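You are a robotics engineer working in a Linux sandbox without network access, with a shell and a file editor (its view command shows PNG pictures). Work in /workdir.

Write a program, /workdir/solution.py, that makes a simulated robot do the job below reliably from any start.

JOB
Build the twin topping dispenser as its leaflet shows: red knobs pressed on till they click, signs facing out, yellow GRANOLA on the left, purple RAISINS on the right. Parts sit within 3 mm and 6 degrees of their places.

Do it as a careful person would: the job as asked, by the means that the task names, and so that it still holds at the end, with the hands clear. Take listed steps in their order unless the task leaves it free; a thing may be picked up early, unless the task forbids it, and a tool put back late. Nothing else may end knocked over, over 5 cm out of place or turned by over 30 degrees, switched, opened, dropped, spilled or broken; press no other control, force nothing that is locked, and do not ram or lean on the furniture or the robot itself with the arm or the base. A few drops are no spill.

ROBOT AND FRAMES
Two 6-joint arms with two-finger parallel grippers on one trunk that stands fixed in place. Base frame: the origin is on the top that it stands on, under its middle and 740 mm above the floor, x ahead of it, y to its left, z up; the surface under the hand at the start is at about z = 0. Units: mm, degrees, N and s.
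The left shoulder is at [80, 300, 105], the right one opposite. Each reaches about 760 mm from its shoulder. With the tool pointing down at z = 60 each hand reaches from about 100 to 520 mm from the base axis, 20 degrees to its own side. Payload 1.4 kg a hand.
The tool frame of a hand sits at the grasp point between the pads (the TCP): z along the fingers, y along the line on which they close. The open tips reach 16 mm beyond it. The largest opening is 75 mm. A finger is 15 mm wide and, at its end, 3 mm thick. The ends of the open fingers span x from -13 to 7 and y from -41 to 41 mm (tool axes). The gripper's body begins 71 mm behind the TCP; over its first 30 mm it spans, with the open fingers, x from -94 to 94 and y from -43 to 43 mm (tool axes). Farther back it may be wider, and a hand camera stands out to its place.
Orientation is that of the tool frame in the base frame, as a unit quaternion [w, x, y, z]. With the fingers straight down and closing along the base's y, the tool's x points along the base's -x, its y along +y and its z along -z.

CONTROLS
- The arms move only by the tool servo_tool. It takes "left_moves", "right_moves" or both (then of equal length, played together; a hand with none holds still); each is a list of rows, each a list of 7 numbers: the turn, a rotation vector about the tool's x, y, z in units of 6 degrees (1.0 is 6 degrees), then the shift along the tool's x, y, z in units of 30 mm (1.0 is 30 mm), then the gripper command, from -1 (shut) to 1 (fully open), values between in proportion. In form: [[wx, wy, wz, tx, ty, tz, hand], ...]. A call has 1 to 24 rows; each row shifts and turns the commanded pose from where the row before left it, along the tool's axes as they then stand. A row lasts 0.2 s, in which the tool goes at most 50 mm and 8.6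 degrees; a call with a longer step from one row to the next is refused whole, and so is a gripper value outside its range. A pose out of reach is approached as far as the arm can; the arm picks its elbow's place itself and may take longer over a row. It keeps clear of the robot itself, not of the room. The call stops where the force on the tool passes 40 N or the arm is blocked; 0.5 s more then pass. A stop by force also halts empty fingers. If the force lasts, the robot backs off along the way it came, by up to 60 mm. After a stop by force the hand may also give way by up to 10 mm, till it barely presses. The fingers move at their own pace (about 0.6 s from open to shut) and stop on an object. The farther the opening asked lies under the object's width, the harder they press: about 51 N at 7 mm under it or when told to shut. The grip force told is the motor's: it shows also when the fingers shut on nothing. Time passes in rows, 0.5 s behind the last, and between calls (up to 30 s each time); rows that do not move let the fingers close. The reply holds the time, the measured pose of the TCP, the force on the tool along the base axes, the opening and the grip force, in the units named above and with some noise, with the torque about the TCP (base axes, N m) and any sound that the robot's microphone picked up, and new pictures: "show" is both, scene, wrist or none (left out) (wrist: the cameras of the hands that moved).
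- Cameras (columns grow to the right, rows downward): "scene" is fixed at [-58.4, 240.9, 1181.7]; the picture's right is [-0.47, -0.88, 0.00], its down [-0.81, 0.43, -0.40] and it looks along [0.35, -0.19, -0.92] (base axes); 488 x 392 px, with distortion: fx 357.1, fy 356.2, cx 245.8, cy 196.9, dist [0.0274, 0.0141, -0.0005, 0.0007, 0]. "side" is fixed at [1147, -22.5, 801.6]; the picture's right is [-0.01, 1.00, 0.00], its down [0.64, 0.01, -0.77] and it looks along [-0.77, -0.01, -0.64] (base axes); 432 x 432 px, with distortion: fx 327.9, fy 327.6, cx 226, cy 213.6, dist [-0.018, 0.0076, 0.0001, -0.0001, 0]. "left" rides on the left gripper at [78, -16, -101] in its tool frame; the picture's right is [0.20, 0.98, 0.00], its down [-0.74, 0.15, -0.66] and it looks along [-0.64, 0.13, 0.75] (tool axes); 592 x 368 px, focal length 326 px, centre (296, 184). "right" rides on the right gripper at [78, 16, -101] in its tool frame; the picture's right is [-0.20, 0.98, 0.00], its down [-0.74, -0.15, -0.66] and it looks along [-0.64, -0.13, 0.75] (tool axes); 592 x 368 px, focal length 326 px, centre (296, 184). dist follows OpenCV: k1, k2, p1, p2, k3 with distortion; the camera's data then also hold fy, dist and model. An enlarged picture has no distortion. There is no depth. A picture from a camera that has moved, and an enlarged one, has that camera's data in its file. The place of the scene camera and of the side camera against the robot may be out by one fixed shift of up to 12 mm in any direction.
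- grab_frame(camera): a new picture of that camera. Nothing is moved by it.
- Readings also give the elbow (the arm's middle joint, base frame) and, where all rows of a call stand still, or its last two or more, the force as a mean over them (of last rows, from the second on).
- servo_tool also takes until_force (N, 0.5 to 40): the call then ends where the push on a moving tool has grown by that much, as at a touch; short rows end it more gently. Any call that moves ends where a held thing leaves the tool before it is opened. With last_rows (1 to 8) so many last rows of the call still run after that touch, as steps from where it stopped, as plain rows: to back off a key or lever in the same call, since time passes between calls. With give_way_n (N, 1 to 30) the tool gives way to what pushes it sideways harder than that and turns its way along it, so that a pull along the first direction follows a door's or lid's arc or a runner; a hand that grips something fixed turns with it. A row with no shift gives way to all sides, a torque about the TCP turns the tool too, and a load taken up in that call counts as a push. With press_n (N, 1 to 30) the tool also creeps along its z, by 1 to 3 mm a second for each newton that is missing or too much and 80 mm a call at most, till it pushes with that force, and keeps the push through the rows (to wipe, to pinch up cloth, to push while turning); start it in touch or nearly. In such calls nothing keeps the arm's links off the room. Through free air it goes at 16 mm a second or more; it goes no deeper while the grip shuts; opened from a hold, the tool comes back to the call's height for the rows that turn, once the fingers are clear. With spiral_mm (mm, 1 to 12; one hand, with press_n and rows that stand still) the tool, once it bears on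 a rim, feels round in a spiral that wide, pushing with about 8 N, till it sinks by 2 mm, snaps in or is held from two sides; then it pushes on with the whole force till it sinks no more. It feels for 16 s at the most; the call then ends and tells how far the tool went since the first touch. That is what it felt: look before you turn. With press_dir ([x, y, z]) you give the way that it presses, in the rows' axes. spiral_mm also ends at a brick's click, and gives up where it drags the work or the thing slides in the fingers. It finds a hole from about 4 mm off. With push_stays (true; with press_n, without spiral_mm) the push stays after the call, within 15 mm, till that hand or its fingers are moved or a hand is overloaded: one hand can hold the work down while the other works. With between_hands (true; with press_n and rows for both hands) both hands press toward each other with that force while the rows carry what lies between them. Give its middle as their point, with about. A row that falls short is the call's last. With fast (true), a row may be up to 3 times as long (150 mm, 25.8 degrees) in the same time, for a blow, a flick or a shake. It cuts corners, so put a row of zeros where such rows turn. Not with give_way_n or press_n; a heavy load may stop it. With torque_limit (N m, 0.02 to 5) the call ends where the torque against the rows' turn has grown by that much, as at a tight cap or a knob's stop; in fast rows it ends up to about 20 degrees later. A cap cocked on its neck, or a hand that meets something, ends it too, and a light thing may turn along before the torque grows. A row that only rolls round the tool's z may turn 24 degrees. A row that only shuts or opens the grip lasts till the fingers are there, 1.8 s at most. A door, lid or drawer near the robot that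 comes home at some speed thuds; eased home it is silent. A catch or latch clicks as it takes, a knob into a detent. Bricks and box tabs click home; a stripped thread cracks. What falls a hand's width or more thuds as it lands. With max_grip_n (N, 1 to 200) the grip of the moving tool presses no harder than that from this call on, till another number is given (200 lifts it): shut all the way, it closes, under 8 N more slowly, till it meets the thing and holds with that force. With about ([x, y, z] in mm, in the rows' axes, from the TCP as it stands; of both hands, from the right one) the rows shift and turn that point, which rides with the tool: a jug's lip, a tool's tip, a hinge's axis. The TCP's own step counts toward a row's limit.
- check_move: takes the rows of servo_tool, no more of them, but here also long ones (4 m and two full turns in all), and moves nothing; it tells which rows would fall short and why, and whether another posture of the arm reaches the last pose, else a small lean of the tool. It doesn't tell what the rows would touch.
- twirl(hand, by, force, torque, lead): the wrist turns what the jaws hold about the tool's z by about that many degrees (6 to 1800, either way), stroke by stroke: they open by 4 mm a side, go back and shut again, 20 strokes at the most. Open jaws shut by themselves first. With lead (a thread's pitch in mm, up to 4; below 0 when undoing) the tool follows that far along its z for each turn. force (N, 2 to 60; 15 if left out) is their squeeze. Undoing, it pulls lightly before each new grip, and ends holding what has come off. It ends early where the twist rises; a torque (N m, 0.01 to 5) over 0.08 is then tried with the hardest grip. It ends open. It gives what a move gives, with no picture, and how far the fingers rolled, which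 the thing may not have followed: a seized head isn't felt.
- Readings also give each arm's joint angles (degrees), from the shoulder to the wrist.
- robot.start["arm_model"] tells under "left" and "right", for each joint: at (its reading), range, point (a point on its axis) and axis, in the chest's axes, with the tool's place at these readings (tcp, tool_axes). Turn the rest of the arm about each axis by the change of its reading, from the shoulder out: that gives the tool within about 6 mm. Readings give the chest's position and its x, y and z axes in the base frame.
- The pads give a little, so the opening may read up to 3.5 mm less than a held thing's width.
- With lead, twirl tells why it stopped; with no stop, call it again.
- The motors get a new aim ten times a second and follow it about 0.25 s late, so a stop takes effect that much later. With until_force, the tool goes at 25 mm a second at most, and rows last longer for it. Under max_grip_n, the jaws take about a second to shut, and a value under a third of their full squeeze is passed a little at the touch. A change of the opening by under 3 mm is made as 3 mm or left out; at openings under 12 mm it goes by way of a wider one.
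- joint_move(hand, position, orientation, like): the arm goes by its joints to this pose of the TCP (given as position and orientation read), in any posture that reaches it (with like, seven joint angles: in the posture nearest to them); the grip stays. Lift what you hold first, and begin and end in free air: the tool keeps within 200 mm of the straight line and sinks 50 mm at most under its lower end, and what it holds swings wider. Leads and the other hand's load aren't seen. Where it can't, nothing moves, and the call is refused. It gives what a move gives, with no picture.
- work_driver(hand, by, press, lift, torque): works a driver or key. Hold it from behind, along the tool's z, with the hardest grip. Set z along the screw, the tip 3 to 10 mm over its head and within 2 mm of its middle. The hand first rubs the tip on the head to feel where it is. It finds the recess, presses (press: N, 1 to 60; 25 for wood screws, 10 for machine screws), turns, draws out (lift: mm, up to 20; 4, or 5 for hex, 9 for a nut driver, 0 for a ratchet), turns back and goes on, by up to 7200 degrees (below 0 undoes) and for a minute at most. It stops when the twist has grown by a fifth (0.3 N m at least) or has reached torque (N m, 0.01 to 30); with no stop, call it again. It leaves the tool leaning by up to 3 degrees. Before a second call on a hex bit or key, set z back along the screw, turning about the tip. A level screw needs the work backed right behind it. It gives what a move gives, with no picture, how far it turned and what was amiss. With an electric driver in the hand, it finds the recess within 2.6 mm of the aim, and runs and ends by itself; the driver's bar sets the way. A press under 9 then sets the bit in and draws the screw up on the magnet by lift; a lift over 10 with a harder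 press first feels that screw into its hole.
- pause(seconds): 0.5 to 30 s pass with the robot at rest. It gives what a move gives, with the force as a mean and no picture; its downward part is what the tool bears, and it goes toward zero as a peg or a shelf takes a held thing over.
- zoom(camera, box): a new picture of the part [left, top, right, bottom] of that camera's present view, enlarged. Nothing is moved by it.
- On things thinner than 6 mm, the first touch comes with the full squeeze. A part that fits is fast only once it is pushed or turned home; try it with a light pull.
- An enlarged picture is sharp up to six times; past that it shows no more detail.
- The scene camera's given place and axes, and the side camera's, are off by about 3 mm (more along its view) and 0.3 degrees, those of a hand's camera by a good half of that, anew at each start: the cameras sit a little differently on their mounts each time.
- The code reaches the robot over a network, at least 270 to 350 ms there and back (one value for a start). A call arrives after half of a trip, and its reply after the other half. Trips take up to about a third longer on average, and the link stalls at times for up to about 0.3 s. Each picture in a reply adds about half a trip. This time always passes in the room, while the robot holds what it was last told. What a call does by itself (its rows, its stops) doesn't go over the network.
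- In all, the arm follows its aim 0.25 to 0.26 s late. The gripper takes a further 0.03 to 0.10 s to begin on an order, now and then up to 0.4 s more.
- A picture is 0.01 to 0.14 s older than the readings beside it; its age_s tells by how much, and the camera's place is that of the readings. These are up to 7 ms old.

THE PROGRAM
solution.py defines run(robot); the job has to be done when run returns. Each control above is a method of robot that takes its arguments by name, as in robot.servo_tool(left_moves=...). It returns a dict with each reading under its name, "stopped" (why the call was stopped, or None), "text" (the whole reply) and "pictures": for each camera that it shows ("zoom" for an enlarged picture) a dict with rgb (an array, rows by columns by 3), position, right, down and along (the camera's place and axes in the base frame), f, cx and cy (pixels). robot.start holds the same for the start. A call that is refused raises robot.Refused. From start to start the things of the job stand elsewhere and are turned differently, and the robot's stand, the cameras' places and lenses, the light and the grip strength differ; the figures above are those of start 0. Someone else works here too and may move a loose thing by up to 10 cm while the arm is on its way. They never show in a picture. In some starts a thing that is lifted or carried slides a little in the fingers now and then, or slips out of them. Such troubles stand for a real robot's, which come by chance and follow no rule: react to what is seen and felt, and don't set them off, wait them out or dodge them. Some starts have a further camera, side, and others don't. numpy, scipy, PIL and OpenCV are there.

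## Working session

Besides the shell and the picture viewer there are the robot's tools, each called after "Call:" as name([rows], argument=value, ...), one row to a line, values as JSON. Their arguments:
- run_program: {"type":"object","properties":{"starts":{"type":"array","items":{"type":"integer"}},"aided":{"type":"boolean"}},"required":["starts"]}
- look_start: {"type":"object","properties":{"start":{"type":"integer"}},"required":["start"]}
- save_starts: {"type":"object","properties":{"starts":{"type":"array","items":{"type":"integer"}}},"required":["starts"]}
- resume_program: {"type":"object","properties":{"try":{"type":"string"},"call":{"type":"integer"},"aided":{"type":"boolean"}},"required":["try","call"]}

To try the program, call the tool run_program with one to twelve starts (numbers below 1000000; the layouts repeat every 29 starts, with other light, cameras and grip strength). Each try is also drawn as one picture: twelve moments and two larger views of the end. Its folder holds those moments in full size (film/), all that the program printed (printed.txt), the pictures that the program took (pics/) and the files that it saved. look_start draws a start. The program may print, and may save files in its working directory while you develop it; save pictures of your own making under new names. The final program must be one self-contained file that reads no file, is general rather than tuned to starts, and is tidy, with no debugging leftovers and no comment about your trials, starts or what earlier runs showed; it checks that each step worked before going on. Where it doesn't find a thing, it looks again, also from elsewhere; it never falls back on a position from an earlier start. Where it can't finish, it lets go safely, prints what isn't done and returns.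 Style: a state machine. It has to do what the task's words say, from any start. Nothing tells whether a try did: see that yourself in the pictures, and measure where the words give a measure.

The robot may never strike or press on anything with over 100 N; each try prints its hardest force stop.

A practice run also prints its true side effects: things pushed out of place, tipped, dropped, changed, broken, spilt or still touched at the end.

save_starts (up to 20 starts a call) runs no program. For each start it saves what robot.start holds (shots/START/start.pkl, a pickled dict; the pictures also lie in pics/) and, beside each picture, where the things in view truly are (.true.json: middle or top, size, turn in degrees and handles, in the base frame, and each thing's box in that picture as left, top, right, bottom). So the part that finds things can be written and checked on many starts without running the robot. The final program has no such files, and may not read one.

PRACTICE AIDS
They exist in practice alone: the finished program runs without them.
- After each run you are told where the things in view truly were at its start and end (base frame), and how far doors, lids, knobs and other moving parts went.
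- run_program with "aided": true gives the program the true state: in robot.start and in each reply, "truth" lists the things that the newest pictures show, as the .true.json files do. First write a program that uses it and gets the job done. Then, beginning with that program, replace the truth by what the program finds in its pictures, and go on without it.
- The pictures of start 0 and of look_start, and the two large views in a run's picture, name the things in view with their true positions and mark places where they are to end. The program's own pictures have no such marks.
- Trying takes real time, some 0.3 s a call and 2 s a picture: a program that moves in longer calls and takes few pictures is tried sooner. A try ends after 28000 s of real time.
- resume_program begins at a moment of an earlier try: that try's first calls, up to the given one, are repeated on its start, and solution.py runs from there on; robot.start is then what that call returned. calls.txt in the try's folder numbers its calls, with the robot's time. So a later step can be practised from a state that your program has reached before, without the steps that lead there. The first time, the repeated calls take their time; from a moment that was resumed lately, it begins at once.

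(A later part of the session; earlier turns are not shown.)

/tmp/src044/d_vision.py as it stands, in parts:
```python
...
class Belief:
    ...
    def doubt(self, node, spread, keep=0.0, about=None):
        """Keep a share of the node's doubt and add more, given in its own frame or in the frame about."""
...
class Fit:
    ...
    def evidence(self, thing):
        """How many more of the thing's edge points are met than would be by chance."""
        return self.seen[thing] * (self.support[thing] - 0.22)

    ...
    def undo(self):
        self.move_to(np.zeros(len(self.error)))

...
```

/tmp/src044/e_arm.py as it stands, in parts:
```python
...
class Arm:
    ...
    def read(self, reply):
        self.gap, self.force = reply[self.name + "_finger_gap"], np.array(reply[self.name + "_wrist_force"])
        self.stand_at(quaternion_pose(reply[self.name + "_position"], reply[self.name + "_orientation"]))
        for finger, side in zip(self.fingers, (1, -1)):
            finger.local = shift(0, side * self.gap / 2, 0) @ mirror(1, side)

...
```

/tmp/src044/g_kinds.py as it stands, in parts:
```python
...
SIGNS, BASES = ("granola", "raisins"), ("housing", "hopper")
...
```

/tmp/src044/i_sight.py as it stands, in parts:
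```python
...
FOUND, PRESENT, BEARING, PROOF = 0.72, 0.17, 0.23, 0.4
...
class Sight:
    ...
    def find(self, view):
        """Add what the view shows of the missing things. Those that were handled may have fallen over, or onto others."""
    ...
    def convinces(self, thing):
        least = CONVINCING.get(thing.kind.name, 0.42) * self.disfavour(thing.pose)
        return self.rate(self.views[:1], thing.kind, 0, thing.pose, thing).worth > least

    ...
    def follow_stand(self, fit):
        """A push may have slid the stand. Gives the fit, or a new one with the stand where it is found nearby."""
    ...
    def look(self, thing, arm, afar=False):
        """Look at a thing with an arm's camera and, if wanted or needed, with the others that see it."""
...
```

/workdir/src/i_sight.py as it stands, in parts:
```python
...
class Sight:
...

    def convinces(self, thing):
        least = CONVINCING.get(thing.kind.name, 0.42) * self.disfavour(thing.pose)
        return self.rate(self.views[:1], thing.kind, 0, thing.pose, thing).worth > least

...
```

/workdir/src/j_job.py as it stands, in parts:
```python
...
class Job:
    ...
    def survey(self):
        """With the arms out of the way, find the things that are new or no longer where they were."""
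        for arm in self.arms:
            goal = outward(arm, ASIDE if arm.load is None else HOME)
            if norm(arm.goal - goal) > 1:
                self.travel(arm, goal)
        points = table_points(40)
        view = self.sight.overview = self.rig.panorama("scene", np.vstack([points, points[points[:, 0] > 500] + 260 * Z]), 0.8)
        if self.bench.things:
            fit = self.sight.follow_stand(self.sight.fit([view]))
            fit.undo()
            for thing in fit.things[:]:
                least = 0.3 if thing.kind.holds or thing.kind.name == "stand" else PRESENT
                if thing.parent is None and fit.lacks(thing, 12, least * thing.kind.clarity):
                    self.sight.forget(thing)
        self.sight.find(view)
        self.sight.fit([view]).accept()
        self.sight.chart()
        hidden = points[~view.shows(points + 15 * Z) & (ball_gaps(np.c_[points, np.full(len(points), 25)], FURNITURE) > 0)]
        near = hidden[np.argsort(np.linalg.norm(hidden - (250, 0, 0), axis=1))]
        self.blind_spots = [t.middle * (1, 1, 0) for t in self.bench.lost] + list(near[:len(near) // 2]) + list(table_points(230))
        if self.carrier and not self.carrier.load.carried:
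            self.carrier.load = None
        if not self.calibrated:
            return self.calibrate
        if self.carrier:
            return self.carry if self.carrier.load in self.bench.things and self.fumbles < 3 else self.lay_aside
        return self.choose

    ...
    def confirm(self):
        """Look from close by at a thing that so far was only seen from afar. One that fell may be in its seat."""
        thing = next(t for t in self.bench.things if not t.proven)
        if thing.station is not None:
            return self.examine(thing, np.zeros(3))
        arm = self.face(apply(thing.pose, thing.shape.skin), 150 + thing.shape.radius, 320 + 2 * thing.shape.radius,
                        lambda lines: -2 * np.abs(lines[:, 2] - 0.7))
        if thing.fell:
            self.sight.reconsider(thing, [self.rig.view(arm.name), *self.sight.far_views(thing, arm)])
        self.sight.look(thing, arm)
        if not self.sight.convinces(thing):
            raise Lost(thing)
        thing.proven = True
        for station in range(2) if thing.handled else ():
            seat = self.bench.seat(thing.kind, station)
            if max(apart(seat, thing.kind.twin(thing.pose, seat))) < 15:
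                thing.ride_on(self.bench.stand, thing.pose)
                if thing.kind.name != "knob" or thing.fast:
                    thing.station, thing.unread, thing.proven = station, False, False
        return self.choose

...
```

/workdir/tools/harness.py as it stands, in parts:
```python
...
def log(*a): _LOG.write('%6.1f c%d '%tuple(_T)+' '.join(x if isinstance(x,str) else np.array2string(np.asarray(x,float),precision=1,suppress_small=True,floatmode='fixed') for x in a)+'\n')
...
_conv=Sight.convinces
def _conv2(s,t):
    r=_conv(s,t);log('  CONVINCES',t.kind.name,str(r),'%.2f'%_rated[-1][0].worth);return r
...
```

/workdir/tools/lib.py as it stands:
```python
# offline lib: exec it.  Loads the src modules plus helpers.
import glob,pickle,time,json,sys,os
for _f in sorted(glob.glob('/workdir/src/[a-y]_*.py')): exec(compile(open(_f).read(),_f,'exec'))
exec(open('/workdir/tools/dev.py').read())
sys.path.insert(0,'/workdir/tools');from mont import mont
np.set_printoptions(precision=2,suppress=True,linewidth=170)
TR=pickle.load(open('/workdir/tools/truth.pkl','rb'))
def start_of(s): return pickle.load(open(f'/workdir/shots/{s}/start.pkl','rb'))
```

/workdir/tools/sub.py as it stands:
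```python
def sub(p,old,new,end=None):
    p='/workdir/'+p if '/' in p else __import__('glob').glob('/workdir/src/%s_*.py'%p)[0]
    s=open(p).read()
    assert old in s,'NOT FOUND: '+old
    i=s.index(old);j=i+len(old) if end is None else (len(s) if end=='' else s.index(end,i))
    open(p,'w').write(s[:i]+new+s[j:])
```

```bash
cd /workdir; sed -n 290,540p src/h_plan.py
```

```text
        return spots


class Site:
    """A place where a thing may be taken or left. For each arm and hold it tells the cost, and the twin pose of the
    thing and the way that suit best."""

    def __init__(self, bench, thing, holds, pose=None, station=None, ways=None):
        kind = thing.kind
        self.bench, self.thing, self.station = bench, thing, station
        self.others = [t for t in bench.things if t is not thing]
        self.own_ways = ways is None and station is not None
        self.pose = pose if station is None else bench.seat(kind, station) @ (kind.lean if self.own_ways else np.eye(4))
        self.ways = ways = kind.ways if self.own_ways else LIFT if ways is None else ways
        if station is not None:
            ways = ways @ bench.stand.pose[:3, :3].T
        self.out = unit(ways[0, -3] - ways[0, -2])
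        self.lenience = 3.0 * (np.arange(len(holds)) == 0) * thing.carried
        poses, widths, costs = (np.array(c) for c in zip(*holds))
        twin, way, hold = np.indices((len(kind.symmetry), len(ways), len(holds))).reshape(3, -1)
        tools = self.pose @ kind.symmetry[twin] @ poses[hold]
        self.shoving = plan_push(bench, thing, station, 17).cost if self.own_ways and kind.name == "pan" else 0
        extra = 0.5 * costs[hold] + np.array([self.way_cost(w) for w in ways])[way]
        total = np.array([self.rate(arm, tools, widths[hold], ways[way], hold, extra) for arm in bench.rig.arms.values()])
        total = total.reshape(2, -1, len(holds))
        self.cost, best = total.min(1), total.argmin(1)
        self.twin, self.way = kind.symmetry[best // len(ways)], best % len(ways)

    def way_cost(self, way):
        """A high release costs a little and a short one a push; the load has to pass the loose things and start in free air."""
        if not self.own_ways:
            return 0.0
        balls = carry(np.array([moved(self.pose, o) for o in np.linspace(way[0], way[1], 5)]), skin_balls(self.thing.shape))
        loose = [t for t in self.others if t.parent is None and t is not self.bench.stand]
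        gap = min(thing_gaps(balls, loose).min(), thing_gaps(balls[0], self.others).min() + 4,
                  ball_gaps(balls, FURNITURE).min())
        push = 4 + min(self.shoving, 60) if norm(way[-1, :2]) > 8 else 0
        return 0.08 * way[-1, 2] + push + (max(15 - gap, 0) / 8) ** 2 if gap > 4 else np.inf

    def rate(self, arm, tools, widths, ways, holds, extra):
        bench, held = self.bench, moved(tools, ways[:, -1])
        index = np.flatnonzero((tools[:, 2, 2] < 0.3) & np.isfinite(extra))
        index = index[leeway(arm.solve(held[index])) > 0.5]
        away, offsets = backward(tools[index], self.out), ways[index]
        stops = [moved(held[index], d * away) for d in (0, 12, STAND_OFF)] \
            + [moved(tools[index], offset) for offset in (offsets[:, 0], offsets[:, :2].mean(1), offsets[:, 1], offsets[:, -1])]
        q = arm.solve(np.stack(stops, 1))
        least = (leeway(q) + bench.daring * np.array([0, 0.15, 0.5, 0, 0, 0, 0])).min(1)
        sight = apply(inv(arm.mount), (self.pose[:3, 3] - tools[index, :3, 3])[:, None] @ tools[index, :3, :3])[:, 0]
        cost = extra[index] + (np.maximum(16 - least, 0) / 9) ** 2 + (q[:, 0, 5] / 130) ** 2 + (q[:, 0, 4] / 110) ** 2 \
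            + 2 * ramp(np.abs(sight[:, 1]) / sight[:, 2].clip(1), 0.4, 0.8) ** 2
        if self.own_ways and self.thing.kind.name == "knob":
            led = q[:, 0] + arm.bend(q[:, 0], self.pose[:3, 3]) @ bench.stand.pose[:3, :3] @ (26 * THRUST)
            cost += (np.maximum(np.maximum(led - HIGH, LOW - led).max(1), 0) / 7) ** 2 \
                + 5 * ramp(-bench.body_gaps(arm, arm.balls(led, 0.0)), -15, 20)
        for failed in (posture for who, posture in bench.taboo if who is arm):
            cost += 6 * np.exp(-((q - failed) ** 2).sum(-1).min(1) / 15 ** 2)
        opening = np.where(np.arange(len(stops)) < 3, spare(widths[index], self.station is not None)[:, None],
                           np.where(widths[index] > 0, widths[index], NARROWEST)[:, None])
        keep = least > 2 - np.maximum(self.lenience[holds[index]] / 2, bench.daring / 16)
        for part in (slice(0, 1), slice(1, None)):
            if part.start:
                keep &= best_few(np.where(keep, cost, np.inf), holds[index], 6)
            index, q, cost, opening = index[keep], q[keep], cost[keep], opening[keep]
            balls = arm.balls(q[:, part], opening[:, part])
            slack = np.minimum(balls[..., 3], 12) / 2
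            gap = (thing_gaps(balls, self.others) - slack).min((1, 2), initial=99)
            gap = np.minimum(gap, bench.body_gaps(arm, balls).min(1) - 3)
            floor = (balls[..., 2] - balls[..., 3] - slack).min((1, 2), initial=99)
            own = balls[:, :3 - part.start, :-LINK_COUNT]
            local = apply(inv(self.pose), own[..., :3] - ways[index, -1, None, None])
            fits = (self.thing.shape.distance(local) - own[..., 3]).min((1, 2), initial=99) > 0.7
            cost += 0.7 * (np.maximum(8 - gap, 0) / 5) ** 2
            for what, most, start in (("taken", 3, -8), ("bulky", 9, 0)):
                cost += most * ramp(-bench.chart.gaps(balls, what).min((1, 2), initial=99), start, 30)
            lenience = self.lenience[holds[index]]
            keep = (gap + lenience > 0.5) & (floor + lenience > -0.5) & (fits | (lenience > 0))
        total = np.full(len(tools), np.inf)
        total[index[keep]] = cost[keep]
        return total


def best_few(cost, groups, count):
    """Which costs are among the lowest few of their group."""
    order = np.lexsort((cost, groups))
    rank = np.arange(len(order)) - np.searchsorted(groups[order], groups[order])
    return (rank < count)[np.argsort(order)]


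class Move:
    """One arm takes a thing with one hold at one site and leaves it at another."""

    def __init__(self, cost, source, target, side, number, holds):
        self.cost, self.thing, self.target = cost, target.thing, target
        self.arm = list(target.bench.rig.arms.values())[side]
        self.hold, self.width = holds[number][:2]
        self.twin = target.twin[side, number]
        self.way = target.ways[target.way[side, number]]
        if target.own_ways:
            self.twin = self.thing.kind.lean @ self.twin
        if source is not None:
            self.hold, self.twin = source.twin[side, number] @ self.hold, self.twin @ inv(source.twin[side, number])


RELAY_COST = 4.0


def plan_push(bench, thing, station, short):
    """The move in which a hand pushes a pan home."""
    holds, start = thing.kind.pushes, -short - 6
    way = np.array([(0, start, 20), (0, start, 0), (0, start / 2, 0), (0, 0, 0)])
    site = Site(bench, thing, holds, station=station, ways=way[None])
    return Move(site.cost.min(), None, site, *np.unravel_index(site.cost.argmin(), site.cost.shape), holds)


def attitudes_down():
    return np.array([around @ turn(Y, 180 - lean) @ roll for lean in range(5, 78, 12)
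                     for around in turns(Z, 18) for roll in turns(Z, 12)])


def plan_drop(bench, arm):
    """A tool pose in which the load, however it hangs, is as upright as may be and just above a free spot."""
    load, attitudes = arm.load, attitudes_down()
    hang = attitudes @ load.local
    bottom = carry(hang, skin_balls(load.shape))[..., 2].min(1)
    hand = carry(attitudes, arm.hand_balls(arm.gap + 12))
    lowest = np.minimum((hand[..., 2] - hand[..., 3]).min(1) - 2, bottom)
    middles = hang[:, :2, :3] @ load.shape.middle + hang[:, :2, 3]
    tools = np.concatenate([moved(attitudes, np.c_[spot - middles, 2 - lowest]) for spot in bench.free_spots(load)])
    cost = np.resize(0.3 * (bottom - lowest) - 10 * hang[:, 2, 2], len(tools))
    q = arm.solve(np.stack([tools, moved(tools, STAND_OFF * Z)], 1))
    order = np.argsort(cost)
    order = order[leeway(q[order]).min(1) > 5][:300]
    order = order[bench.room(arm, q[order, 1]) > 12]
    if not len(order):
        raise Setback(f"there is no place for the {load.kind.name}")
    return tools[order[0]]


def plan_brace(bench, pusher, posture, station):
    """Tool poses, fingertips and forces with which one arm can hold the stand down while the other presses a knob,
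    the best first."""
    arm, knob = bench.rig.arms[OTHER[pusher.name]], bench.seat(bench.kinds["knob"], station)[:3, 3]
    lead = pusher.bend(posture, knob) @ bench.stand.pose[:3, :3] @ THRUST
    busy = pusher.balls(posture + np.outer((0, 18, 36), lead), 40.0).reshape(-1, 4)
    spots = np.array([(x, y, 85) for x in (-116, 0, 116) for y in (-22, 10, 42)] + [(x, -68, 9) for x in (-120, 0, 120)], float)
    worth = (1 - 0.55 * ramp(np.abs(spots[:, 0] - 1.5 * STATIONS[station]), 0, 230)) * (1 - 0.3 * ramp(spots[:, 1], 0, 50))
    attitudes = attitudes_down()
    fingers = carry(attitudes, arm.hand_balls(0.0)[:2 * len(FINGER_BALLS)])
    lowest = fingers[np.arange(len(fingers)), np.argmin(fingers[..., 2] - fingers[..., 3], axis=1)]
    spot, attitude = np.indices((len(spots), len(attitudes))).reshape(2, -1)
    tips = apply(bench.stand.pose, spots)[spot]
    tools = moved(attitudes[attitude], tips - lowest[attitude, :3] + lowest[attitude, 3:] * Z)
    q = arm.solve(np.stack([moved(tools, 9 * Z), moved(tools, STAND_OFF * Z)], 1))
    index = np.flatnonzero(leeway(q).min(1) > 4)
    bend = -arm.bend(q[index, 0], tips[index])[..., 2]
    force = np.minimum(22 / np.abs(bend).max(1), 25)
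    led = q[index, 0] + 1.4 * force[:, None] * bend
    cost = (np.maximum(10 - leeway(led), 0) / 6) ** 2 + (q[index, 0, 5] / 130) ** 2 - worth[spot[index]] * force / 4
    order = np.argsort(cost)
    order = order[(cost[order] < -0.5) & (leeway(led[order]) > 1)]
    for part in np.array_split(order, len(order) // 40 + 1):
        for postures in (led, q[index, 0], q[index, 1]):
            balls = arm.balls(postures[part], 0.0)[:, ::2]
            gaps = ball_gaps(balls, busy[::2]) + 40 * (np.linalg.norm(balls[..., :3] - arm.shoulder[:3, 3], axis=2) < 120)
            part = part[gaps.min(1, initial=99) > 28]
        balls = arm.balls(q[index[part]], 0.0)
        part = part[np.all(np.minimum(bench.table_gaps(arm, balls), bench.body_gaps(arm, balls)) > (6.5, 10), axis=1)]
        part = part[bench.body_gaps(arm, arm.balls(led[part], 0.0)) > 0]
        if len(part):
            yield tools[index[part[0]]], tips[index[part[0]]], force[part[0]]


def plan_move(bench, thing, station, carrier=None, width=None, patience=6.0):
    """The first move that brings the thing to its seat, by way of the table if it has to be taken anew.
    With no station, the move that puts it on a free spot."""
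    holds = thing.kind.holds if carrier is None else [(inv(thing.local), width, 0.0)]
    source = Site(bench, thing, holds, thing.pose) if carrier is None else None
    taking = source.cost if source else np.array([[0 if arm is carrier else np.inf] for arm in bench.rig.arms.values()])

    def best_move(target, rest):
        total = taking + target.cost[:, :len(taking.T)] + rest
        return Move(total.min(), source, target, *np.unravel_index(total.argmin(), total.shape), holds)

    def spots():
        return [Site(bench, thing, holds, flat(x, y, yaw) @ rest) for x, y in bench.free_spots(thing)
                for rest in (thing.kind.rests if thing.tumbled else thing.kind.perches) for period in [thing.kind.period(rest)]
                for yaw in np.arange(0, period - 1, 45 if period > 180 else 30)]

    if station is None:
        return min((best_move(site, 0) for site in spots()), key=lambda move: move.cost)
    seat = Site(bench, thing, holds, station=station)
    direct, unbraced = best_move(seat, 0), np.zeros((2, 1))
    if thing.kind.name == "knob" and np.isfinite(direct.cost):
        if not next(plan_brace(bench, direct.arm, direct.arm.solve(seat.pose @ direct.twin @ direct.hold), station), None):
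            unbraced[list(SIDE).index(direct.arm.name)] = 2 * RELAY_COST
            direct = best_move(seat, unbraced)
    penalty = RELAY_COST * (1 + thing.relays + (thing.kind.name in SIGNS))
    if direct.cost < patience + penalty - RELAY_COST or np.isinf(taking).all():
        return direct
    if carrier is not None:
        holds = holds + thing.kind.holds
        seat = Site(bench, thing, holds, station=station)
    relays = spots()
    costs = np.array([site.cost.ravel() for site in relays])
    rest = (costs + (seat.cost + unbraced).ravel()).min(1) + penalty
    hops = np.array([(costs + row).min(1) for row in costs]) + penalty
    for _ in range(2):
        rest = np.minimum(rest, (hops + rest).min(1))
    return min([direct] + [best_move(site, value) for site, value in zip(relays, rest)], key=lambda move: move.cost)


def plan_rescue(bench):
    """A move for a sign or cover that the hoppers, once in their seats, would shut off from both hands; or None."""
    def cost(thing):
        return Site(bench, thing, thing.kind.holds, thing.pose).cost.min()

    hoppers, bench.busy = bench.all("hopper"), bench.stand.middle[None]
    for thing in [t for name in (*SIGNS, "cover") for t in bench.all(name) if t.parent is None and not t.relays]:
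        with bench.supposing(hoppers[0], 0), bench.supposing(hoppers[-1], 1):
            later = cost(thing)
        if later > 2 * RELAY_COST:
            move = plan_move(bench, thing, None)
            if move.cost < later - RELAY_COST:
                return move
    bench.busy = np.zeros((0, 3))
    return None


def plan_clearing(bench, plan, cost, thing, station):
    """A move that takes away the loose part which makes a plan cost so much, or None."""
    bench.busy = np.array([thing.middle, apply(bench.seat(thing.kind, station), thing.shape.middle)])
    options = []
    loose = [t for t in bench.things if t.parent is None or t.kind.name == "cover" and thing.parent is not None]
    for blocker in [t for t in loose if t is not thing and t.kind.holds and t.relays < 3]:
        if np.linalg.norm(bench.busy - blocker.middle, axis=1).min() < 150 + blocker.shape.radius:
            things, bench.things = bench.things, [t for t in bench.things if t is not blocker]
            eased, bench.things = plan().cost, things
            if eased + 2 * RELAY_COST < cost:
                move = plan_move(bench, blocker, None)
                options.append((eased + move.cost + 2 * RELAY_COST, move))
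    total, move = min(options, key=lambda pair: pair[0], default=(np.inf, None))
    return move if total < cost else None
```

```bash
cd /workdir; cat tools/mk.sh; cat tools/fn.sh; cat tools/sum.sh; ls tools; grep -n "CONVINCES" -B8 -A3 tools/*.py | head -60
```

```text
#!/bin/bash
# dev build: tools/mk.sh "conf dict" [experiment.py]
cd /workdir; echo "${1:-{\}}" > tools/conf.txt; cat src/[a-y]_*.py tools/dev.py tools/harness.py $2 > solution.py; python -m py_compile solution.py
L () 
{ 
    grep -v "END" runs/$1/log.txt | awk -v a=$2 -v b=$3 '$1>=a && $1<=b' | grep -v "${4:-  mv }" | cut -c1-${5:-150} | sed 's/  */ /g'
}
#!/bin/bash
for d in /workdir/runs/$1*; do echo "== $(basename $d) $(tail -n1 $d/log.txt | cut -c1-30) snaps $(grep -c HEARD.*snap $d/log.txt)"; grep "PRINT\|PHANTOM\|FORGET\|STOP\|CRASH\|TIMEUP\|HEARD" $d/log.txt | grep -v "PRINT [a-z]* [01]: \[\|snap\|TURNED" | cut -c1-140 | head -${2:-24}; done
all29.sh
armdata.pkl
build.sh
c1.py
conf.txt
dev.py
dims.json
fake.py
fall.py
fn.sh
harness.py
ld.py
lib.py
lk.py
mk.sh
mont.py
pano.py
pv.py
sm.sh
sub.py
sum.sh
t1.py
t2.py
t3.py
t4.py
t5.py
t6.py
t7.py
t8.py
t9.py
tl.sh
truth.pkl
w1.py
w2.py
w3.py
w4.py
x1.py
x2.py
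x3.py
x4.py
x5.py
x6.py
tools/harness.py-125-Sight.propped=_propped2
tools/harness.py-126-_recon=Sight.reconsider
tools/harness.py-127-def _recon2(s,t,arm):
tools/harness.py-128-    del _rated[:];_recon(s,t,arm)
tools/harness.py-129-    log('  RECON',t.kind.name,t.middle,'yaw %.0f tilt %.0f'%(yaw_of(t.pose),np.degrees(np.arccos(np.clip(t.pose[2,2],-1,1)))),'flat %.0f'%max(m.weight for m,f in _rated if not f),_tr(t))
tools/harness.py-130-Sight.reconsider=_recon2
tools/harness.py-131-_conv=Sight.convinces
tools/harness.py-132-def _conv2(s,t):
tools/harness.py:133:    r=_conv(s,t);log('  CONVINCES',t.kind.name,str(r),'%.2f'%_rated[-1][0].worth);return r
tools/harness.py-134-Sight.convinces=_conv2
tools/harness.py-135-_forget=Sight.forget
tools/harness.py-136-def _forget2(s,t): log('  FORGET',t.kind.name,t.middle);_forget(s,t)
```

```bash
cd /workdir; cat tools/harness.py; grep -h "CONVINCES" -B1 runs/044_*/log.txt | grep -v "^--" | cut -c1-150 | sed 's/  */ /g' | head -100
```

```text
# ---- development harness: logging, overlays, state pickles, resume
import io,os,sys,traceback
_LOG=open('log.txt','w',buffering=1);_T=[0.,0]
def log(*a): _LOG.write('%6.1f c%d '%tuple(_T)+' '.join(x if isinstance(x,str) else np.array2string(np.asarray(x,float),precision=1,suppress_small=True,floatmode='fixed') for x in a)+'\n')
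_print=print
def print(*a): log('PRINT',' '.join(map(str,a)))
_call=Rig.call
class TimeUp(BaseException): pass
_reply=[None];_truth=[]
_lim=[1800.,time.time(),None]
def _call2(s,control,**k):
    if _lim[2] is None: _lim[2]=_T[0] if _T[0] else s.robot.start['t']
    if _T[0]-_lim[2]>_lim[0] or time.time()-_lim[1]>1.6*_lim[0]+200: raise TimeUp()
    r=_call(s,control,**k);_T[0]=r.get('t',_T[0]);_T[1]+=1;_reply[0]=r
    if r.get('truth'): _truth.append(r['truth']);del _truth[:-60]
    if r.get('stopped'): log('STOP',r['stopped'])
    if control=='servo_tool' and 'out of reach' in r['text'] or control=='check_move' and 'fall short: row' in r['text']: log('TEXT',' | '.join(l for l in r['text'].split('\n') if 'reach' in l or 'short' in l)[:400])
    for w in('heard','slid','slip'):
        for l in r['text'].split('\n'):
            if w in l and not l.startswith('stopped'): log('HEARD',l[:200]);break
    if control=='servo_tool':
        for h,a in s.arms.items():
            if h+'_moves' in k: _last[h]=len(k[h+'_moves'])
    return r
_last={};Rig.call=_call2
def _lag(a):
    g=a.reading_at(a.goal);return np.r_[rotvec(g@inv(a.reading)),g[:3,3]-a.reading[:3,3]]
_moves=[];_play=Rig.play
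def _play2(s,paths,**k):
    q0={a:a.q for a in paths};r=_play(s,paths,**k)
    for a,p in paths.items(): _moves.append((a.name,len(p),q0[a],a.goal,a.q,inverse(inv(a.shoulder)@a.aim),a.heading,a.trim,_lag(a),a.stray(),a.load is not None,_job[0].state.__name__ if _job[0] else ''))
    for a,p in paths.items(): log('   mv',a.name[0],'n%d'%len(p),'lag',_lag(a),'F',a.force,'gap %.1f'%a.gap)
    return r
Rig.play=_play2
_study=Sight.study;_n=[0];_job=[None]
def _study2(s,views,suspect=None):
    names=_keep(s,views,suspect)
    t0=time.process_time();L=suspect.local if suspect else None
    fit,ch=_study(s,views,suspect)
    if ch is not None: log("  CHANGE",twist(ch))
    log('  look%d'%_n[0],'+'.join(names[id(v.camera)][:2] for v in views),'%.1fs'%(time.process_time()-t0),*(['d',twist(inv(L)@suspect.local),'*%d/%.2f'%(fit.seen[suspect],fit.support[suspect])] if suspect else []),' '.join('%s %d/%.2f'%(t.kind.name[:3],fit.seen[t],fit.support[t]) for t in fit.things if fit.seen[t]>25 and t is not suspect and (fit.support[t]<.36 or t.kind.name=='stand')))
    return fit,ch
Sight.study=_study2
_pan=Rig.panorama
def _pan2(s,*a):
    v=_pan(s,*a)
    if not os.path.exists('pano.pkl') and _T[1]<30: pickle.dump(dict(pic=png(dict(rgb=v.rgb,f=v.f,cx=v.centre[0]+.5,cy=v.centre[1]+.5)),start=dict(s.robot.start),q={h:a.q for h,a in s.arms.items()}),open('pano.pkl','wb'))
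    return v
Rig.panorama=_pan2
_note=Job.note
def _note2(s,e):
    if not isinstance(e,Setback): log('CRASH',traceback.format_exc()[-900:]);_conf['crashes']=_conf.get('crashes',0)+1
    if _conf.get('crashes',0)>2: raise TimeUp()
    _note(s,e)
Job.note=_note2
_miss=Job.miss
def _miss2(s,o):
    m=_miss(s,o);t=s.move.thing;P=t.kind.twin(s.place(o),t.pose);R=s.bench.stand.pose[:3,:3]
    log('  miss',o,'%.2f'%m,np.r_[rotvec(t.pose@inv(P))@R,(t.pose-P)[:3,3]@R],true_rel(s,t) if _truth else '');return m
Job.miss=_miss2
def true_of(thing,back=4,within=40):
    for ts in _truth[::-1][:back]:
        c=[t for t in ts if TRUE_KIND.get(t['name'])==thing.kind.name and norm(t['centre']-thing.middle)<within]
        if c: return min(c,key=lambda t:norm(t['centre']-thing.middle))
def true_rel(job,thing):
    b=job.bench.base_of(thing.kind,job.station) or job.bench.stand;t,B=true_of(thing),true_of(b,20)
    if not t or not B: return 'T?'
    R=job.bench.stand.pose[:3,:3];d=((t['centre']-np.array(B['centre']))-(thing.middle-b.middle))@R
    return 'Terr %s tilt %s/%s yaw %.0f/%.0f'%(d.round(1),t['tilt'],B['tilt'],wrap(t['yaw']-yaw_of(thing.pose),90),wrap(B['yaw']-yaw_of(b.pose),90))
def true_seat(job,thing):
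    t,S=true_of(thing),true_of(job.bench.stand,20)
    if not t or not S: return 'TRUE ?'
    T=flat(*S['centre'][:2],S['yaw']);N=T@shift(STATIONS[job.station if thing.station is None else thing.station],0,0)@thing.kind.seat
    return 'TRUE %s yaw %.0f tilt %.0f'%(((t['centre']-apply(N,thing.shape.middle))@T[:3,:3]).round(1),wrap(t['yaw']-S['yaw'],90),t['tilt'])
_judge=Job.judge
def _judge2(s,thing):
    S=s.bench.seat(thing.kind,thing.station);log('PRINT',thing.kind.name,'%d:'%thing.station,twist(inv(S)@thing.kind.twin(thing.pose,S)),true_seat(s,thing) if _truth else '')
    return _judge(s,thing)
Job.judge=_judge2
_accept=Sight.accept
def _accept2(s,fit):
    new=[t for t in fit.things if not t.proven and fit.seen[t]>10]
    if new: log('  proof',' '.join('%s%s %d/%.2f'%(t.kind.name[:3],'' if not _truth or t.kind.name in('rack','leaflet') or true_of(t,60,15) else '?',fit.seen[t],fit.support[t]) for t in new))
    return _accept(s,fit)
Sight.accept=_accept2
_add=Sight.add
def _add2(s,kind,pose):
    _add(s,kind,pose);t=s.bench.things[-1];log('  ADD',kind.name,t.middle,'%.2f'%_worth.get(pose.tobytes(),0),'' if not _truth or kind.name in('rack','leaflet','knob') or true_of(t,60,25) else 'PHANTOM?')
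Sight.add=_add2
_au=Sight.audit
def _au2(s,v,t):
    p=t.pose;_au(s,v,t)
    if apart(p,t.pose)[1]>45 or apart(p,t.pose)[0]>45: log('PRINT TURNED',t.kind.name,t.middle,t.votes-t.votes[0])
Sight.audit=_au2
_fs=Sight.follow_stand
def _fs2(s,fit):
    p=[t.pose for t in s.bench.all('stand')];r=_fs(s,fit)
    if r is not fit: log('  FOLLOW','%.2f>%.2f'%(fit.support[s.bench.stand],r.support[s.bench.stand]),apart(p[0],s.bench.stand.pose))
    return r
Sight.follow_stand=_fs2
_cc=Sight.cross_check
def _cc2(s,v,t):
    p=t.middle;r=_cc(s,v,t)
    if r: log('  CROSS',t.kind.name,t.middle-p)
    return r
Sight.cross_check=_cc2
_rate=Sight.rate;_worth={}
def _rate2(s,*a):
    m=_rate(s,*a);_worth[m.pose.tobytes()]=m.worth
    _rated.append((m,len(a)>5));del _rated[:-60]
    return m
Sight.rate=_rate2;_rated=[]
def _keep(s,views,suspect):
    _n[0]+=1;names={id(c):n for n,c in s.rig.cameras.items()}
    data=[(names[id(v.camera)],cv2.imencode('.jpg',v.rgb,[1,97,cv2.IMWRITE_JPEG_SAMPLING_FACTOR,cv2.IMWRITE_JPEG_SAMPLING_FACTOR_444])[1],v.f,v.centre+.5) for v in views]
    _job[0].looked=(data,suspect);save_job(_job[0],'look%03d.pkl'%_n[0]);_job[0].looked=None
    return names
def _tr(t):
    c=true_of(t,6,60);return 'TRUE %s yaw %s tilt %s'%(c['centre'],c['yaw'],c['tilt']) if c else 'TRUE?'
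_propped=Sight.propped
def _propped2(s,views,kind,poses,but=None):
    _keep(s,views,but);t0=time.process_time();r=_propped(s,views,kind,poses,but)
    log('  PROPPED look%d'%_n[0],kind.name,'%.1fs'%(time.process_time()-t0),*['%.2f/%.0f %s'%(w,e,apply(p,kind.shape.middle).round()) for w,e,p in sorted(r,key=lambda x:-x[1])[:3]]);return r
Sight.propped=_propped2
_recon=Sight.reconsider
def _recon2(s,t,arm):
    del _rated[:];_recon(s,t,arm)
    log('  RECON',t.kind.name,t.middle,'yaw %.0f tilt %.0f'%(yaw_of(t.pose),np.degrees(np.arccos(np.clip(t.pose[2,2],-1,1)))),'flat %.0f'%max(m.weight for m,f in _rated if not f),_tr(t))
Sight.reconsider=_recon2
_conv=Sight.convinces
def _conv2(s,t):
    r=_conv(s,t);log('  CONVINCES',t.kind.name,str(r),'%.2f'%_rated[-1][0].worth);return r
Sight.convinces=_conv2
_forget=Sight.forget
def _forget2(s,t): log('  FORGET',t.kind.name,t.middle);_forget(s,t)
Sight.forget=_forget2
_letter=Sight.lettering
def _letter2(s,view,sign):
    r=_letter(s,view,sign);t=true_of(sign)
    log('  LETTER',str(r),'yaw %.0f true %s'%(yaw_of(sign.pose),t and t['yaw']));return r
Sight.lettering=_letter2
def save_job(job,path):
    class P(pickle.Pickler):
        def persistent_id(s,o):
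            if o is job.rig.robot: return 'robot'
            if isinstance(o,Site): return 'N' if path.startswith('look') else None
            if isinstance(o,Kind): return 'K'+o.name
            if isinstance(o,Shape): return 'S'+next((n for n,k in job.bench.kinds.items() if k.shape is o),'')
            if isinstance(o,type) and o.__name__ in globals() and globals()[o.__name__] is o: return 'C'+o.__name__
            if o is job.bench.chart.distances: return 'N'
            if o is job.bench.chart.cells:
                if _chart[0] is not o: _chart[:]=o,os.path.abspath('chart%d.npz'%_T[1]);np.savez_compressed(_chart[1],cells=o)
                return 'H'+_chart[1]
    job.sight.views,vs=[],job.sight.views;job.sight.overview,ov=None,job.sight.overview
    old=job.state;job.state=old.__name__ if old else None;tr=job.__dict__.pop('trouble',None)
    with open(path,'wb') as f: P(f).dump(job.__dict__ and (job,_T[1]))
    job.state=old;job.trouble=tr;job.sight.views=vs;job.sight.overview=ov
_chart=[None,None];_KF=[]
def load_job(robot,path):
    if not _KF: _KF.extend((make_kinds(),finger_shape()))
    K,F=_KF;ch=[]
    class U(pickle.Unpickler):
        def persistent_load(s,i):
            if i=='robot': return robot
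            if i=='N': return None
            if i[0]=='H': ch.append(i[1:]);return None
            return K[i[1:]] if i[0]=='K' else globals()[i[1:]] if i[0]=='C' else K[i[1:]].shape if i[1:] else F
    job,n=U(open(path,'rb')).load();job.state=getattr(job,job.state) if job.state else None;_T[1]=n
    for k,v in dict(tugs=0,weight=0,presses=0,misreads=0,hold=None,mishaps=0,fumbles=0,blind_spots=[],reviews=0,snaps=np.inf).items(): job.__dict__.setdefault(k,v)
    job.rig.__dict__.setdefault('snaps',0);job.sight.views=[];job.sight.overview=None;job.sight.__dict__.setdefault('phantoms',[])
    for t in job.bench.things+job.bench.lost: t.__dict__.setdefault('proven',True);t.__dict__.setdefault('votes',0);t.__dict__.setdefault('handled',True);t.__dict__.setdefault('looks',t.kind.looks);t.__dict__.setdefault('fell',False);t.__dict__.setdefault('tumbled',False);t.__dict__.setdefault('stuck',False);t.__dict__.setdefault('fast',False);t.__dict__.setdefault('passed',False);t.__dict__.setdefault('unread',t.kind.name in SIGNS)
    for a in job.rig.arms.values(): a.__dict__.setdefault('adrift',False)
    job.bench.__dict__.setdefault('daring',0)
    if not isinstance(job.bench.chart,Chart): job.bench.chart=Chart(job.rig.cameras['scene'])
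    if ch:
        z=np.load(ch[0]);c=job.bench.chart
        if 'cells' in z: c.cells=z['cells'];_chart[:]=c.cells,ch[0]
        else:
            v=View(dict(rgb=np.zeros((8,8,3),np.uint8),f=float(z['f']),cx=z['c'][0]+.5,cy=z['c'][1]+.5),job.rig.cameras['scene'])
            grid=np.dstack([np.moveaxis(np.indices(c.SIZE),0,-1)*c.CELL+c.LOW,np.zeros(c.SIZE)]);c.cells=cv2.remap(np.uint8(np.where(z['d']>0,1,2)),np.float32(v.project(grid)[0]),None,cv2.INTER_NEAREST,borderValue=2)
            for a in job.rig.arms.values(): a.trim=np.zeros(6)
        c.measure()
    return job
def _reduce(self,protocol): return _new,(type(self),),self.__dict__
def _new(c): return c.__new__(c)
def report(job):
    b=job.bench
    if not b.all('stand'): return
    for t in b.things:
        if t.station is not None:
            N=b.stand.pose@shift(STATIONS[t.station],0,0)@t.kind.seat;P=t.kind.twin(t.pose,N)
            log('END',t.kind.name,str(t.station),(P[:3,3]-N[:3,3])@b.stand.pose[:3,:3],'%.1f'%apart(P,N)[1])
def drive(job,until=lambda:False):
    while job.state and not until():
        m=job.move;name=job.state.__name__
        log('==',name,*([m.thing.kind.name,m.arm.name,'st %s'%job.station,'relay' if m.target.station is None else '','cost %.1f w %.0f'%(m.cost,m.width),m.way[0],m.way[-1]] if m and name not in('choose','survey','finish','search','read_signs','review','confirm') else []),'cpu %.0f'%time.process_time())
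        if name in('choose','line_up','carry','release','brace','press','insert'): save_job(job,'job%d.pkl'%_T[1])
        if name=='choose' and job.open_seats() and job.open_seats()[0][0]==_conf.get('stop'): break
        job.step()
        if time.time()-_lim[1]>1.6*_lim[0]+200: raise TimeUp()
def truth(*names):
    for t in _reply[0].get('truth') or []:
        if any(n in t['name'] for n in names): log('TRUTH',t['name'],t['centre'],'yaw %s tilt %s'%(t['yaw'],t['tilt']),*[k+str(v) for k,v in t.items() if k not in('name','centre','yaw','tilt','size','box','foot_top_z')])
def snap(job,name,cam,points=None):
    cv2.imwrite(name+'.png',job.rig.view(cam,points).rgb[...,::-1])
_conf={}
def run(robot):
    _conf.update(eval(open('/workdir/tools/conf.txt').read()));conf=_conf
    resume=conf.get('resume') if robot.start['t']>0 else None
    if isinstance(resume,list): resume=min(resume,key=lambda p:abs(p[0]-robot.start['t']))[1]
    globals()['STEPS']=tuple(s for s in STEPS if s[0] not in conf.get('skip',()))
    if robot.start.get('truth'): _truth.append(robot.start['truth'])
    job=load_job(robot,resume) if resume else Job(robot)
    _job[0]=job;_lim[:]=conf.get('tmax',1800),time.time(),robot.start['t'];_T[0]=robot.start['t'];_reply[0]=robot.start
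    try:
        if 'experiment' in globals(): experiment(job)
        else: drive(job)
    except TimeUp:
        log('TIMEUP');_print('TIMEUP')
    except Exception:
        log('CRASH',traceback.format_exc());_print(traceback.format_exc()[-600:])
    pickle.dump(_moves,open('moves.pkl','wb'));save_job(job,'job_end.pkl');report(job)
    log('RSS %d MB'%(__import__('resource').getrusage(0).ru_maxrss/1024))
    _print('placed',sum(t.station is not None for t in job.bench.things),'cpu %.0f'%time.process_time(),'calls',_T[1])
 115.3 c40 proof kno 46/0.70
 115.3 c40 CONVINCES knob True 0.69
 118.5 c42 proof kno? 47/0.72
 118.5 c42 CONVINCES knob True 0.72
 123.5 c44 proof gra 39/0.64 rai 29/0.43
 123.5 c44 CONVINCES granola True 0.64
 246.1 c97 proof pan 113/0.41
 246.1 c97 CONVINCES pan True 0.45
 291.2 c115 proof cov? 117/0.33
 291.2 c115 CONVINCES cover False 0.30
 318.9 c129 proof cov 72/0.67
 318.9 c129 CONVINCES cover True 0.73
 427.3 c179 proof pan 85/0.55
 427.3 c179 CONVINCES pan True 0.55
 595.2 c261 proof pan 95/0.40
 595.2 c261 CONVINCES pan True 0.47
 742.3 c330 proof pan 88/0.61 whe 37/0.51
 742.3 c330 CONVINCES pan True 0.60
 120.3 c42 proof kno 33/0.62
 120.3 c42 CONVINCES knob True 0.61
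 124.7 c44 proof kno? 44/0.64
 124.7 c44 CONVINCES knob True 0.64
 129.0 c46 proof gra 27/0.70 rai 20/0.53
 129.0 c46 CONVINCES granola True 0.75
 131.6 c48 proof rai 21/0.66
 131.6 c48 CONVINCES raisins True 0.69
 137.2 c50 proof chu 100/0.67
 137.2 c50 CONVINCES chute True 0.67
 279.7 c118 proof pan 125/0.49
 279.7 c118 CONVINCES pan True 0.50
 407.6 c172 proof pan 109/0.66
 407.6 c172 CONVINCES pan True 0.66
 593.6 c265 proof pan 110/0.59
 593.6 c265 CONVINCES pan True 0.58
 749.9 c343 proof pan 102/0.59
 749.9 c343 CONVINCES pan True 0.58
 114.1 c40 proof kno 50/0.60 hou 57/0.49 chu 16/0.70
 114.1 c40 CONVINCES knob True 0.60
 118.2 c42 proof kno? 40/0.61
 118.2 c42 CONVINCES knob True 0.62
 123.2 c44 proof gra 23/0.69 rai 29/0.68
 123.2 c44 CONVINCES granola True 0.70
 128.0 c46 proof chu 108/0.64
 128.0 c46 CONVINCES chute True 0.65
 250.8 c108 proof pan 126/0.46
 250.8 c108 CONVINCES pan True 0.47
 357.9 c155 proof pan 376/0.51 cov 174/0.35
 357.9 c155 CONVINCES pan False 0.17
 392.9 c169 proof hou 114/0.76 cov 39/0.54 pan 17/0.12
 392.9 c169 CONVINCES housing True 0.76
 396.4 c176 proof pan 443/0.44
 396.4 c176 CONVINCES pan False 0.20
 428.6 c195 proof pan 505/0.43
 428.6 c195 CONVINCES pan False 0.17
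 461.3 c214 proof pan? 195/0.38
 461.3 c214 CONVINCES pan False 0.14
 494.6 c233 proof pan 179/0.42
 494.6 c233 CONVINCES pan False 0.10
 531.1 c252 proof pan 551/0.44
 531.1 c252 CONVINCES pan True 0.22
 701.3 c327 proof pan 102/0.55
 701.3 c327 CONVINCES pan False 0.18
 732.2 c344 PRINT TURNED pan [ 171.3 -431.3 10.7] [ 0.0 -9.0]
 732.2 c344 CONVINCES pan True 0.49
 116.3 c39 proof kno? 36/0.69
 116.3 c39 CONVINCES knob True 0.68
 120.7 c41 proof gra 30/0.63 rai 14/0.33
 120.7 c41 CONVINCES granola True 0.65
 124.6 c43 proof rai 33/0.55
 124.6 c43 CONVINCES raisins True 0.59
 130.0 c45 proof hou 116/0.76
 130.0 c45 CONVINCES housing True 0.76
 224.5 c96 proof chu? 171/0.25
 224.5 c96 CONVINCES chute False 0.31
 263.6 c114 proof chu? 110/0.24
 263.6 c114 CONVINCES chute False 0.09
 301.5 c132 proof chu? 203/0.21
 301.5 c132 CONVINCES chute False 0.07
 335.9 c149 proof chu? 152/0.19
 335.9 c149 CONVINCES chute False 0.07
 368.7 c166 proof chu? 133/0.23
 368.7 c166 CONVINCES chute False 0.12
 433.3 c202 proof chu? 108/0.23
 433.3 c202 CONVINCES chute False 0.08
 465.8 c219 proof chu? 131/0.24
 465.8 c219 CONVINCES chute False 0.08
 499.1 c236 proof chu? 81/0.20
 499.1 c236 CONVINCES chute False 0.06
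 110.8 c38 proof kno? 39/0.67
 110.8 c38 CONVINCES knob True 0.58
 119.0 c41 proof gra 20/0.78 rai 27/0.44
 119.0 c41 CONVINCES granola True 0.80
 242.5 c98 proof pan 63/0.52
 242.5 c98 CONVINCES pan True 0.51
 366.2 c156 proof pan? 119/0.60
 366.2 c156 CONVINCES pan True 0.62
 620.8 c268 proof pan? 140/0.48 cov? 13/0.01
 620.8 c268 CONVINCES pan True 0.49
 632.2 c271 proof cov? 160/0.24
 632.2 c271 CONVINCES cover False 0.35
```

```bash
cd /workdir; for f in runs/03[1-9]*/log.txt runs/04*/log.txt; do grep -A4 "== confirm" $f >/dev/null; awk -v f=$f '/== /{st=$4} /proof/ && st=="confirm"{last=$0} /FORGET/{if(last!="")print f, last, "=>", $4; last=""} /== choose/{last=""}' $f; done | sed 's/runs\///; s/\/log.txt//; s/  */ /g' | cut -c1-130 | grep -v "^044_start2\(03\|10\|11\|13\|14\)" | head -70; sed -n '/^class Fit/,$p' src/d_vision.py | grep -n "def evidence" -A14
```

```text
031_start29 1075.3 c583 proof whe? 342/0.17 => wheel
031_start29 1097.5 c599 proof whe? 241/0.20 => wheel
031_start46 235.1 c117 proof hou 261/0.21 => housing
032_start33 834.9 c531 proof hou? 80/0.23 => housing
032_start33 865.1 c546 proof hou? 67/0.43 => housing
032_start33 1102.8 c620 proof hou? 414/0.20 => housing
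032_start33 1298.3 c694 proof hou? 48/0.36 => housing
032_start46 642.5 c408 proof cov 110/0.70 => cover
032_start46 821.8 c521 proof cov 129/0.74 => cover
032_start46 975.2 c609 proof cov 105/0.73 => cover
032_start54 649.7 c393 proof hou? 89/0.30 => housing
035_start59 1162.6 c768 proof rac 511/0.44 rai 86/0.58 => rack
035_start59 1203.1 c786 proof rac 338/0.33 => rack
035_start59 1226.2 c799 proof rac 583/0.41 => rack
036_start43 109.0 c39 proof lea 463/0.22 => leaflet
036_start43 226.3 c92 proof hou? 98/0.21 lea 43/0.10 => housing
036_start43 271.0 c114 proof lea 417/0.21 => leaflet
036_start43 291.1 c125 proof hou? 76/0.59 => housing
036_start43 334.1 c149 proof hou? 316/0.19 => housing
036_start43 391.6 c172 proof lea 462/0.19 => leaflet
036_start43 2070.2 c1332 proof whe? 59/0.29 => wheel
037_start48 126.1 c52 proof rai 87/0.68 => raisins
037_start50 118.4 c47 proof rai 154/0.30 => raisins
038_start52 1251.8 c718 proof kno? 33/0.69 => knob
038_start56 125.0 c48 proof rai 49/0.70 => raisins
040_start81 102.0 c40 proof kno? 45/0.66 => knob
043_start117 126.9 c43 proof kno? 35/0.68 => knob
044_start200 291.2 c115 proof cov? 117/0.33 => cover
044_start202 357.9 c155 proof pan 376/0.51 cov 174/0.35 => pan
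044_start202 396.4 c176 proof pan 443/0.44 => pan
044_start202 428.6 c195 proof pan 505/0.43 => pan
044_start202 461.3 c214 proof pan? 195/0.38 => pan
044_start202 494.6 c233 proof pan 179/0.42 => pan
044_start202 701.3 c327 proof pan 102/0.55 => pan
044_start206 632.2 c271 proof cov? 160/0.24 => cover
044_start208 471.8 c198 proof kno? 106/0.29 => knob
044_start208 499.2 c212 proof kno? 31/0.20 => knob
110:    def evidence(self, thing):
111-        """How many more of the thing's edge points are met than would be by chance."""
112-        return self.seen[thing] * (self.support[thing] - 0.22)
113-
114-    def lacks(self, thing, count, share):
115-        """Whether more than count of a thing's edge points lie in plain sight, and less than a share of them is met."""
116-        if self.seen[thing] <= count or self.support[thing] >= share:
117-            return False
118-        clear = [node for node in self.hiders if node.shape.panes and node is not thing]
119-        plain = np.concatenate([~obscured(view.camera.pose[:3, 3], apply(t.pose, t.shape.points[index]), clear) & (t is thing)
120-                                for view, t, index in self.pairs])
121-        return plain.sum() > count and self.met[plain].mean() < share
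122-
123-    def undo(self):
124-        self.move_to(np.zeros(len(self.error)))
```

```bash
cd /workdir; python - <<'E'
exec(open('/workdir/tools/sub.py').read())
sub('j','''        if self.bench.things:
            fit = self.sight.follow_stand(self.sight.fit([view]))
            fit.undo()
            for thing in fit.things[:]:
''','''        known = list(self.bench.things)
        if any(t.handled for t in self.bench.lost):
            self.sight.find(view)
        if known:
            fit = self.sight.follow_stand(self.sight.fit([view]))
            fit.undo()
            for thing in known:
''')
sub('j','''        """With the arms out of the way, find the things that are new or no longer where they were."""''',
'''        """With the arms out of the way, find the things that are new or no longer where they were. A part that
        fell is sought first, since it may cover others."""''')
sub('j','''        self.sight.look(thing, arm)
        if not self.sight.convinces(thing):
''','''        if not self.sight.convinces(thing, self.sight.look(thing, arm)):
''')
sub('i','''    def convinces(self, thing):
''','''    def convinces(self, thing, fit):
        """Edges and colour have to agree, but glare may wash out the colour of a thing whose edges leave no doubt."""
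        if thing.kind.name not in ("rack", *SIGNS) and fit.evidence(thing) > 32 and fit.support[thing] > PROOF:
            return True
''')
sub('tools/harness.py','''def _conv2(s,t):
    r=_conv(s,t);log('  CONVINCES',t.kind.name,str(r),'%.2f'%_rated[-1][0].worth);return r''','''def _conv2(s,t,f):
    del _rated[:];r=_conv(s,t,f);log('  CONVINCES',t.kind.name,str(r),'%.2f'%_rated[-1][0].worth if _rated else 'edges');return r''')
E
sed -n '/^class Fit/,/def align/p' src/d_vision.py | head -40; cat tools/build.sh
```

```text
class Fit:
    """Moves all doubtful nodes within their doubt till the things' edges meet those in the views."""

    def __init__(self, belief, views, things, hiders):
        self.belief, self.views, self.things, self.hiders = belief, views, things, hiders
        chains = [n for end in things + [v.camera for v in views] for n in end.chain()]
        self.free = [n for n in dict.fromkeys(chains) if n in belief.slots]
        self.slots = np.concatenate([belief.slots[n] for n in self.free])
        ends = np.cumsum([n.basis.shape[1] for n in self.free])
        self.columns = {n: slice(end - n.basis.shape[1], end) for n, end in zip(self.free, ends)}
        self.origin = [n.local for n in self.free]
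        self.covariance = belief.covariance[np.ix_(self.slots, self.slots)]
        self.prior = self.hessian = np.linalg.inv(self.covariance)
        self.error, self.rough = np.zeros(len(self.slots)), self.covariance
        self.support, self.seen, self.pairs, self.met = {}, {}, [], np.zeros(0)

    def move_to(self, error):
        self.error = error
        for node, origin in zip(self.free, self.origin):
            node.local = origin @ untwist(node.basis @ error[self.columns[node]])

    def jacobian(self, view, node, points, rate):
        motion = np.zeros((6, len(self.slots)))
        for sign, end in ((1, node), (-1, view.camera)):
            T = np.eye(4)
            for link in end.chain():
                T = T @ link.local
                if link in self.columns:
                    spin, slide = np.radians(T[:3, :3] @ link.basis[:3]), T[:3, :3] @ link.basis[3:]
                    motion[:, self.columns[link]] += sign * np.vstack([spin, slide + cross(T[:3, 3], spin.T).T])
        return np.hstack([cross(points, rate), rate]) @ motion

    def template(self, view, pairs):
        parts = [edge_geometry(view, node, index) for node, index in pairs]
        rows = [self.jacobian(view, node, part[0], part[3]) for (node, _), part in zip(pairs, parts)]
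        return np.concatenate([p[1] for p in parts]), np.concatenate([p[2] for p in parts]), np.concatenate(rows)

    def align(self, view, things):
#!/bin/bash
cat "$@" > /workdir/solution.py
```

```bash
cd /workdir; grep -h RSS runs/043*/log.txt | awk '{print $4}' | tr '\n' ' '; free -m; (timeout 500 python tools/fake.py "[0]" 2>&1 | tail -4) & (timeout 500 python tools/fake.py "[9]" 2>&1 | tail -4); wait
```

```text
275 270 278 275 259 268 269 283 272 262                total        used        free      shared  buff/cache   available
Mem:            3984         398        3461          13         396        3586
Swap:              0           0           0
0 rows 704 [224, 52, 0, 0] pa231 ch156 ho161 wh166 kn224 ho217 ra283 gr280 co267
0 t714 cpu101 panL0 panR2 chuR2 houL0 houR0 wheR2 wheL3 knoL0 knoR0 RhopL6 hopL1 hopR2 raiR2 graL3 covL0 covR0
9 rows 1186 [313, 60, 1, 0] pa267 ch155 ho156 wh172 kn194 ho353 ra248 gr275 co272
9 t976 cpu254 RpanR7 panR1 RpanR8 panR2 chuR2 houR0 houR1 RwheR6 wheR1 wheR4 RknoR4 knoR0 RknoR4 knoR0 RhopL7 hopR0 RhopR11 RhopR9 hopR0 RraiR11 raiR3 RgraR11 graR3 covR0
```

```bash
cd /workdir; tools/mk.sh "dict(tmax=2800)"; cp -r src /tmp/src045; df -h /workdir | tail -1
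```

```text
/dev/vda        252G   12G   70G  14% /
```

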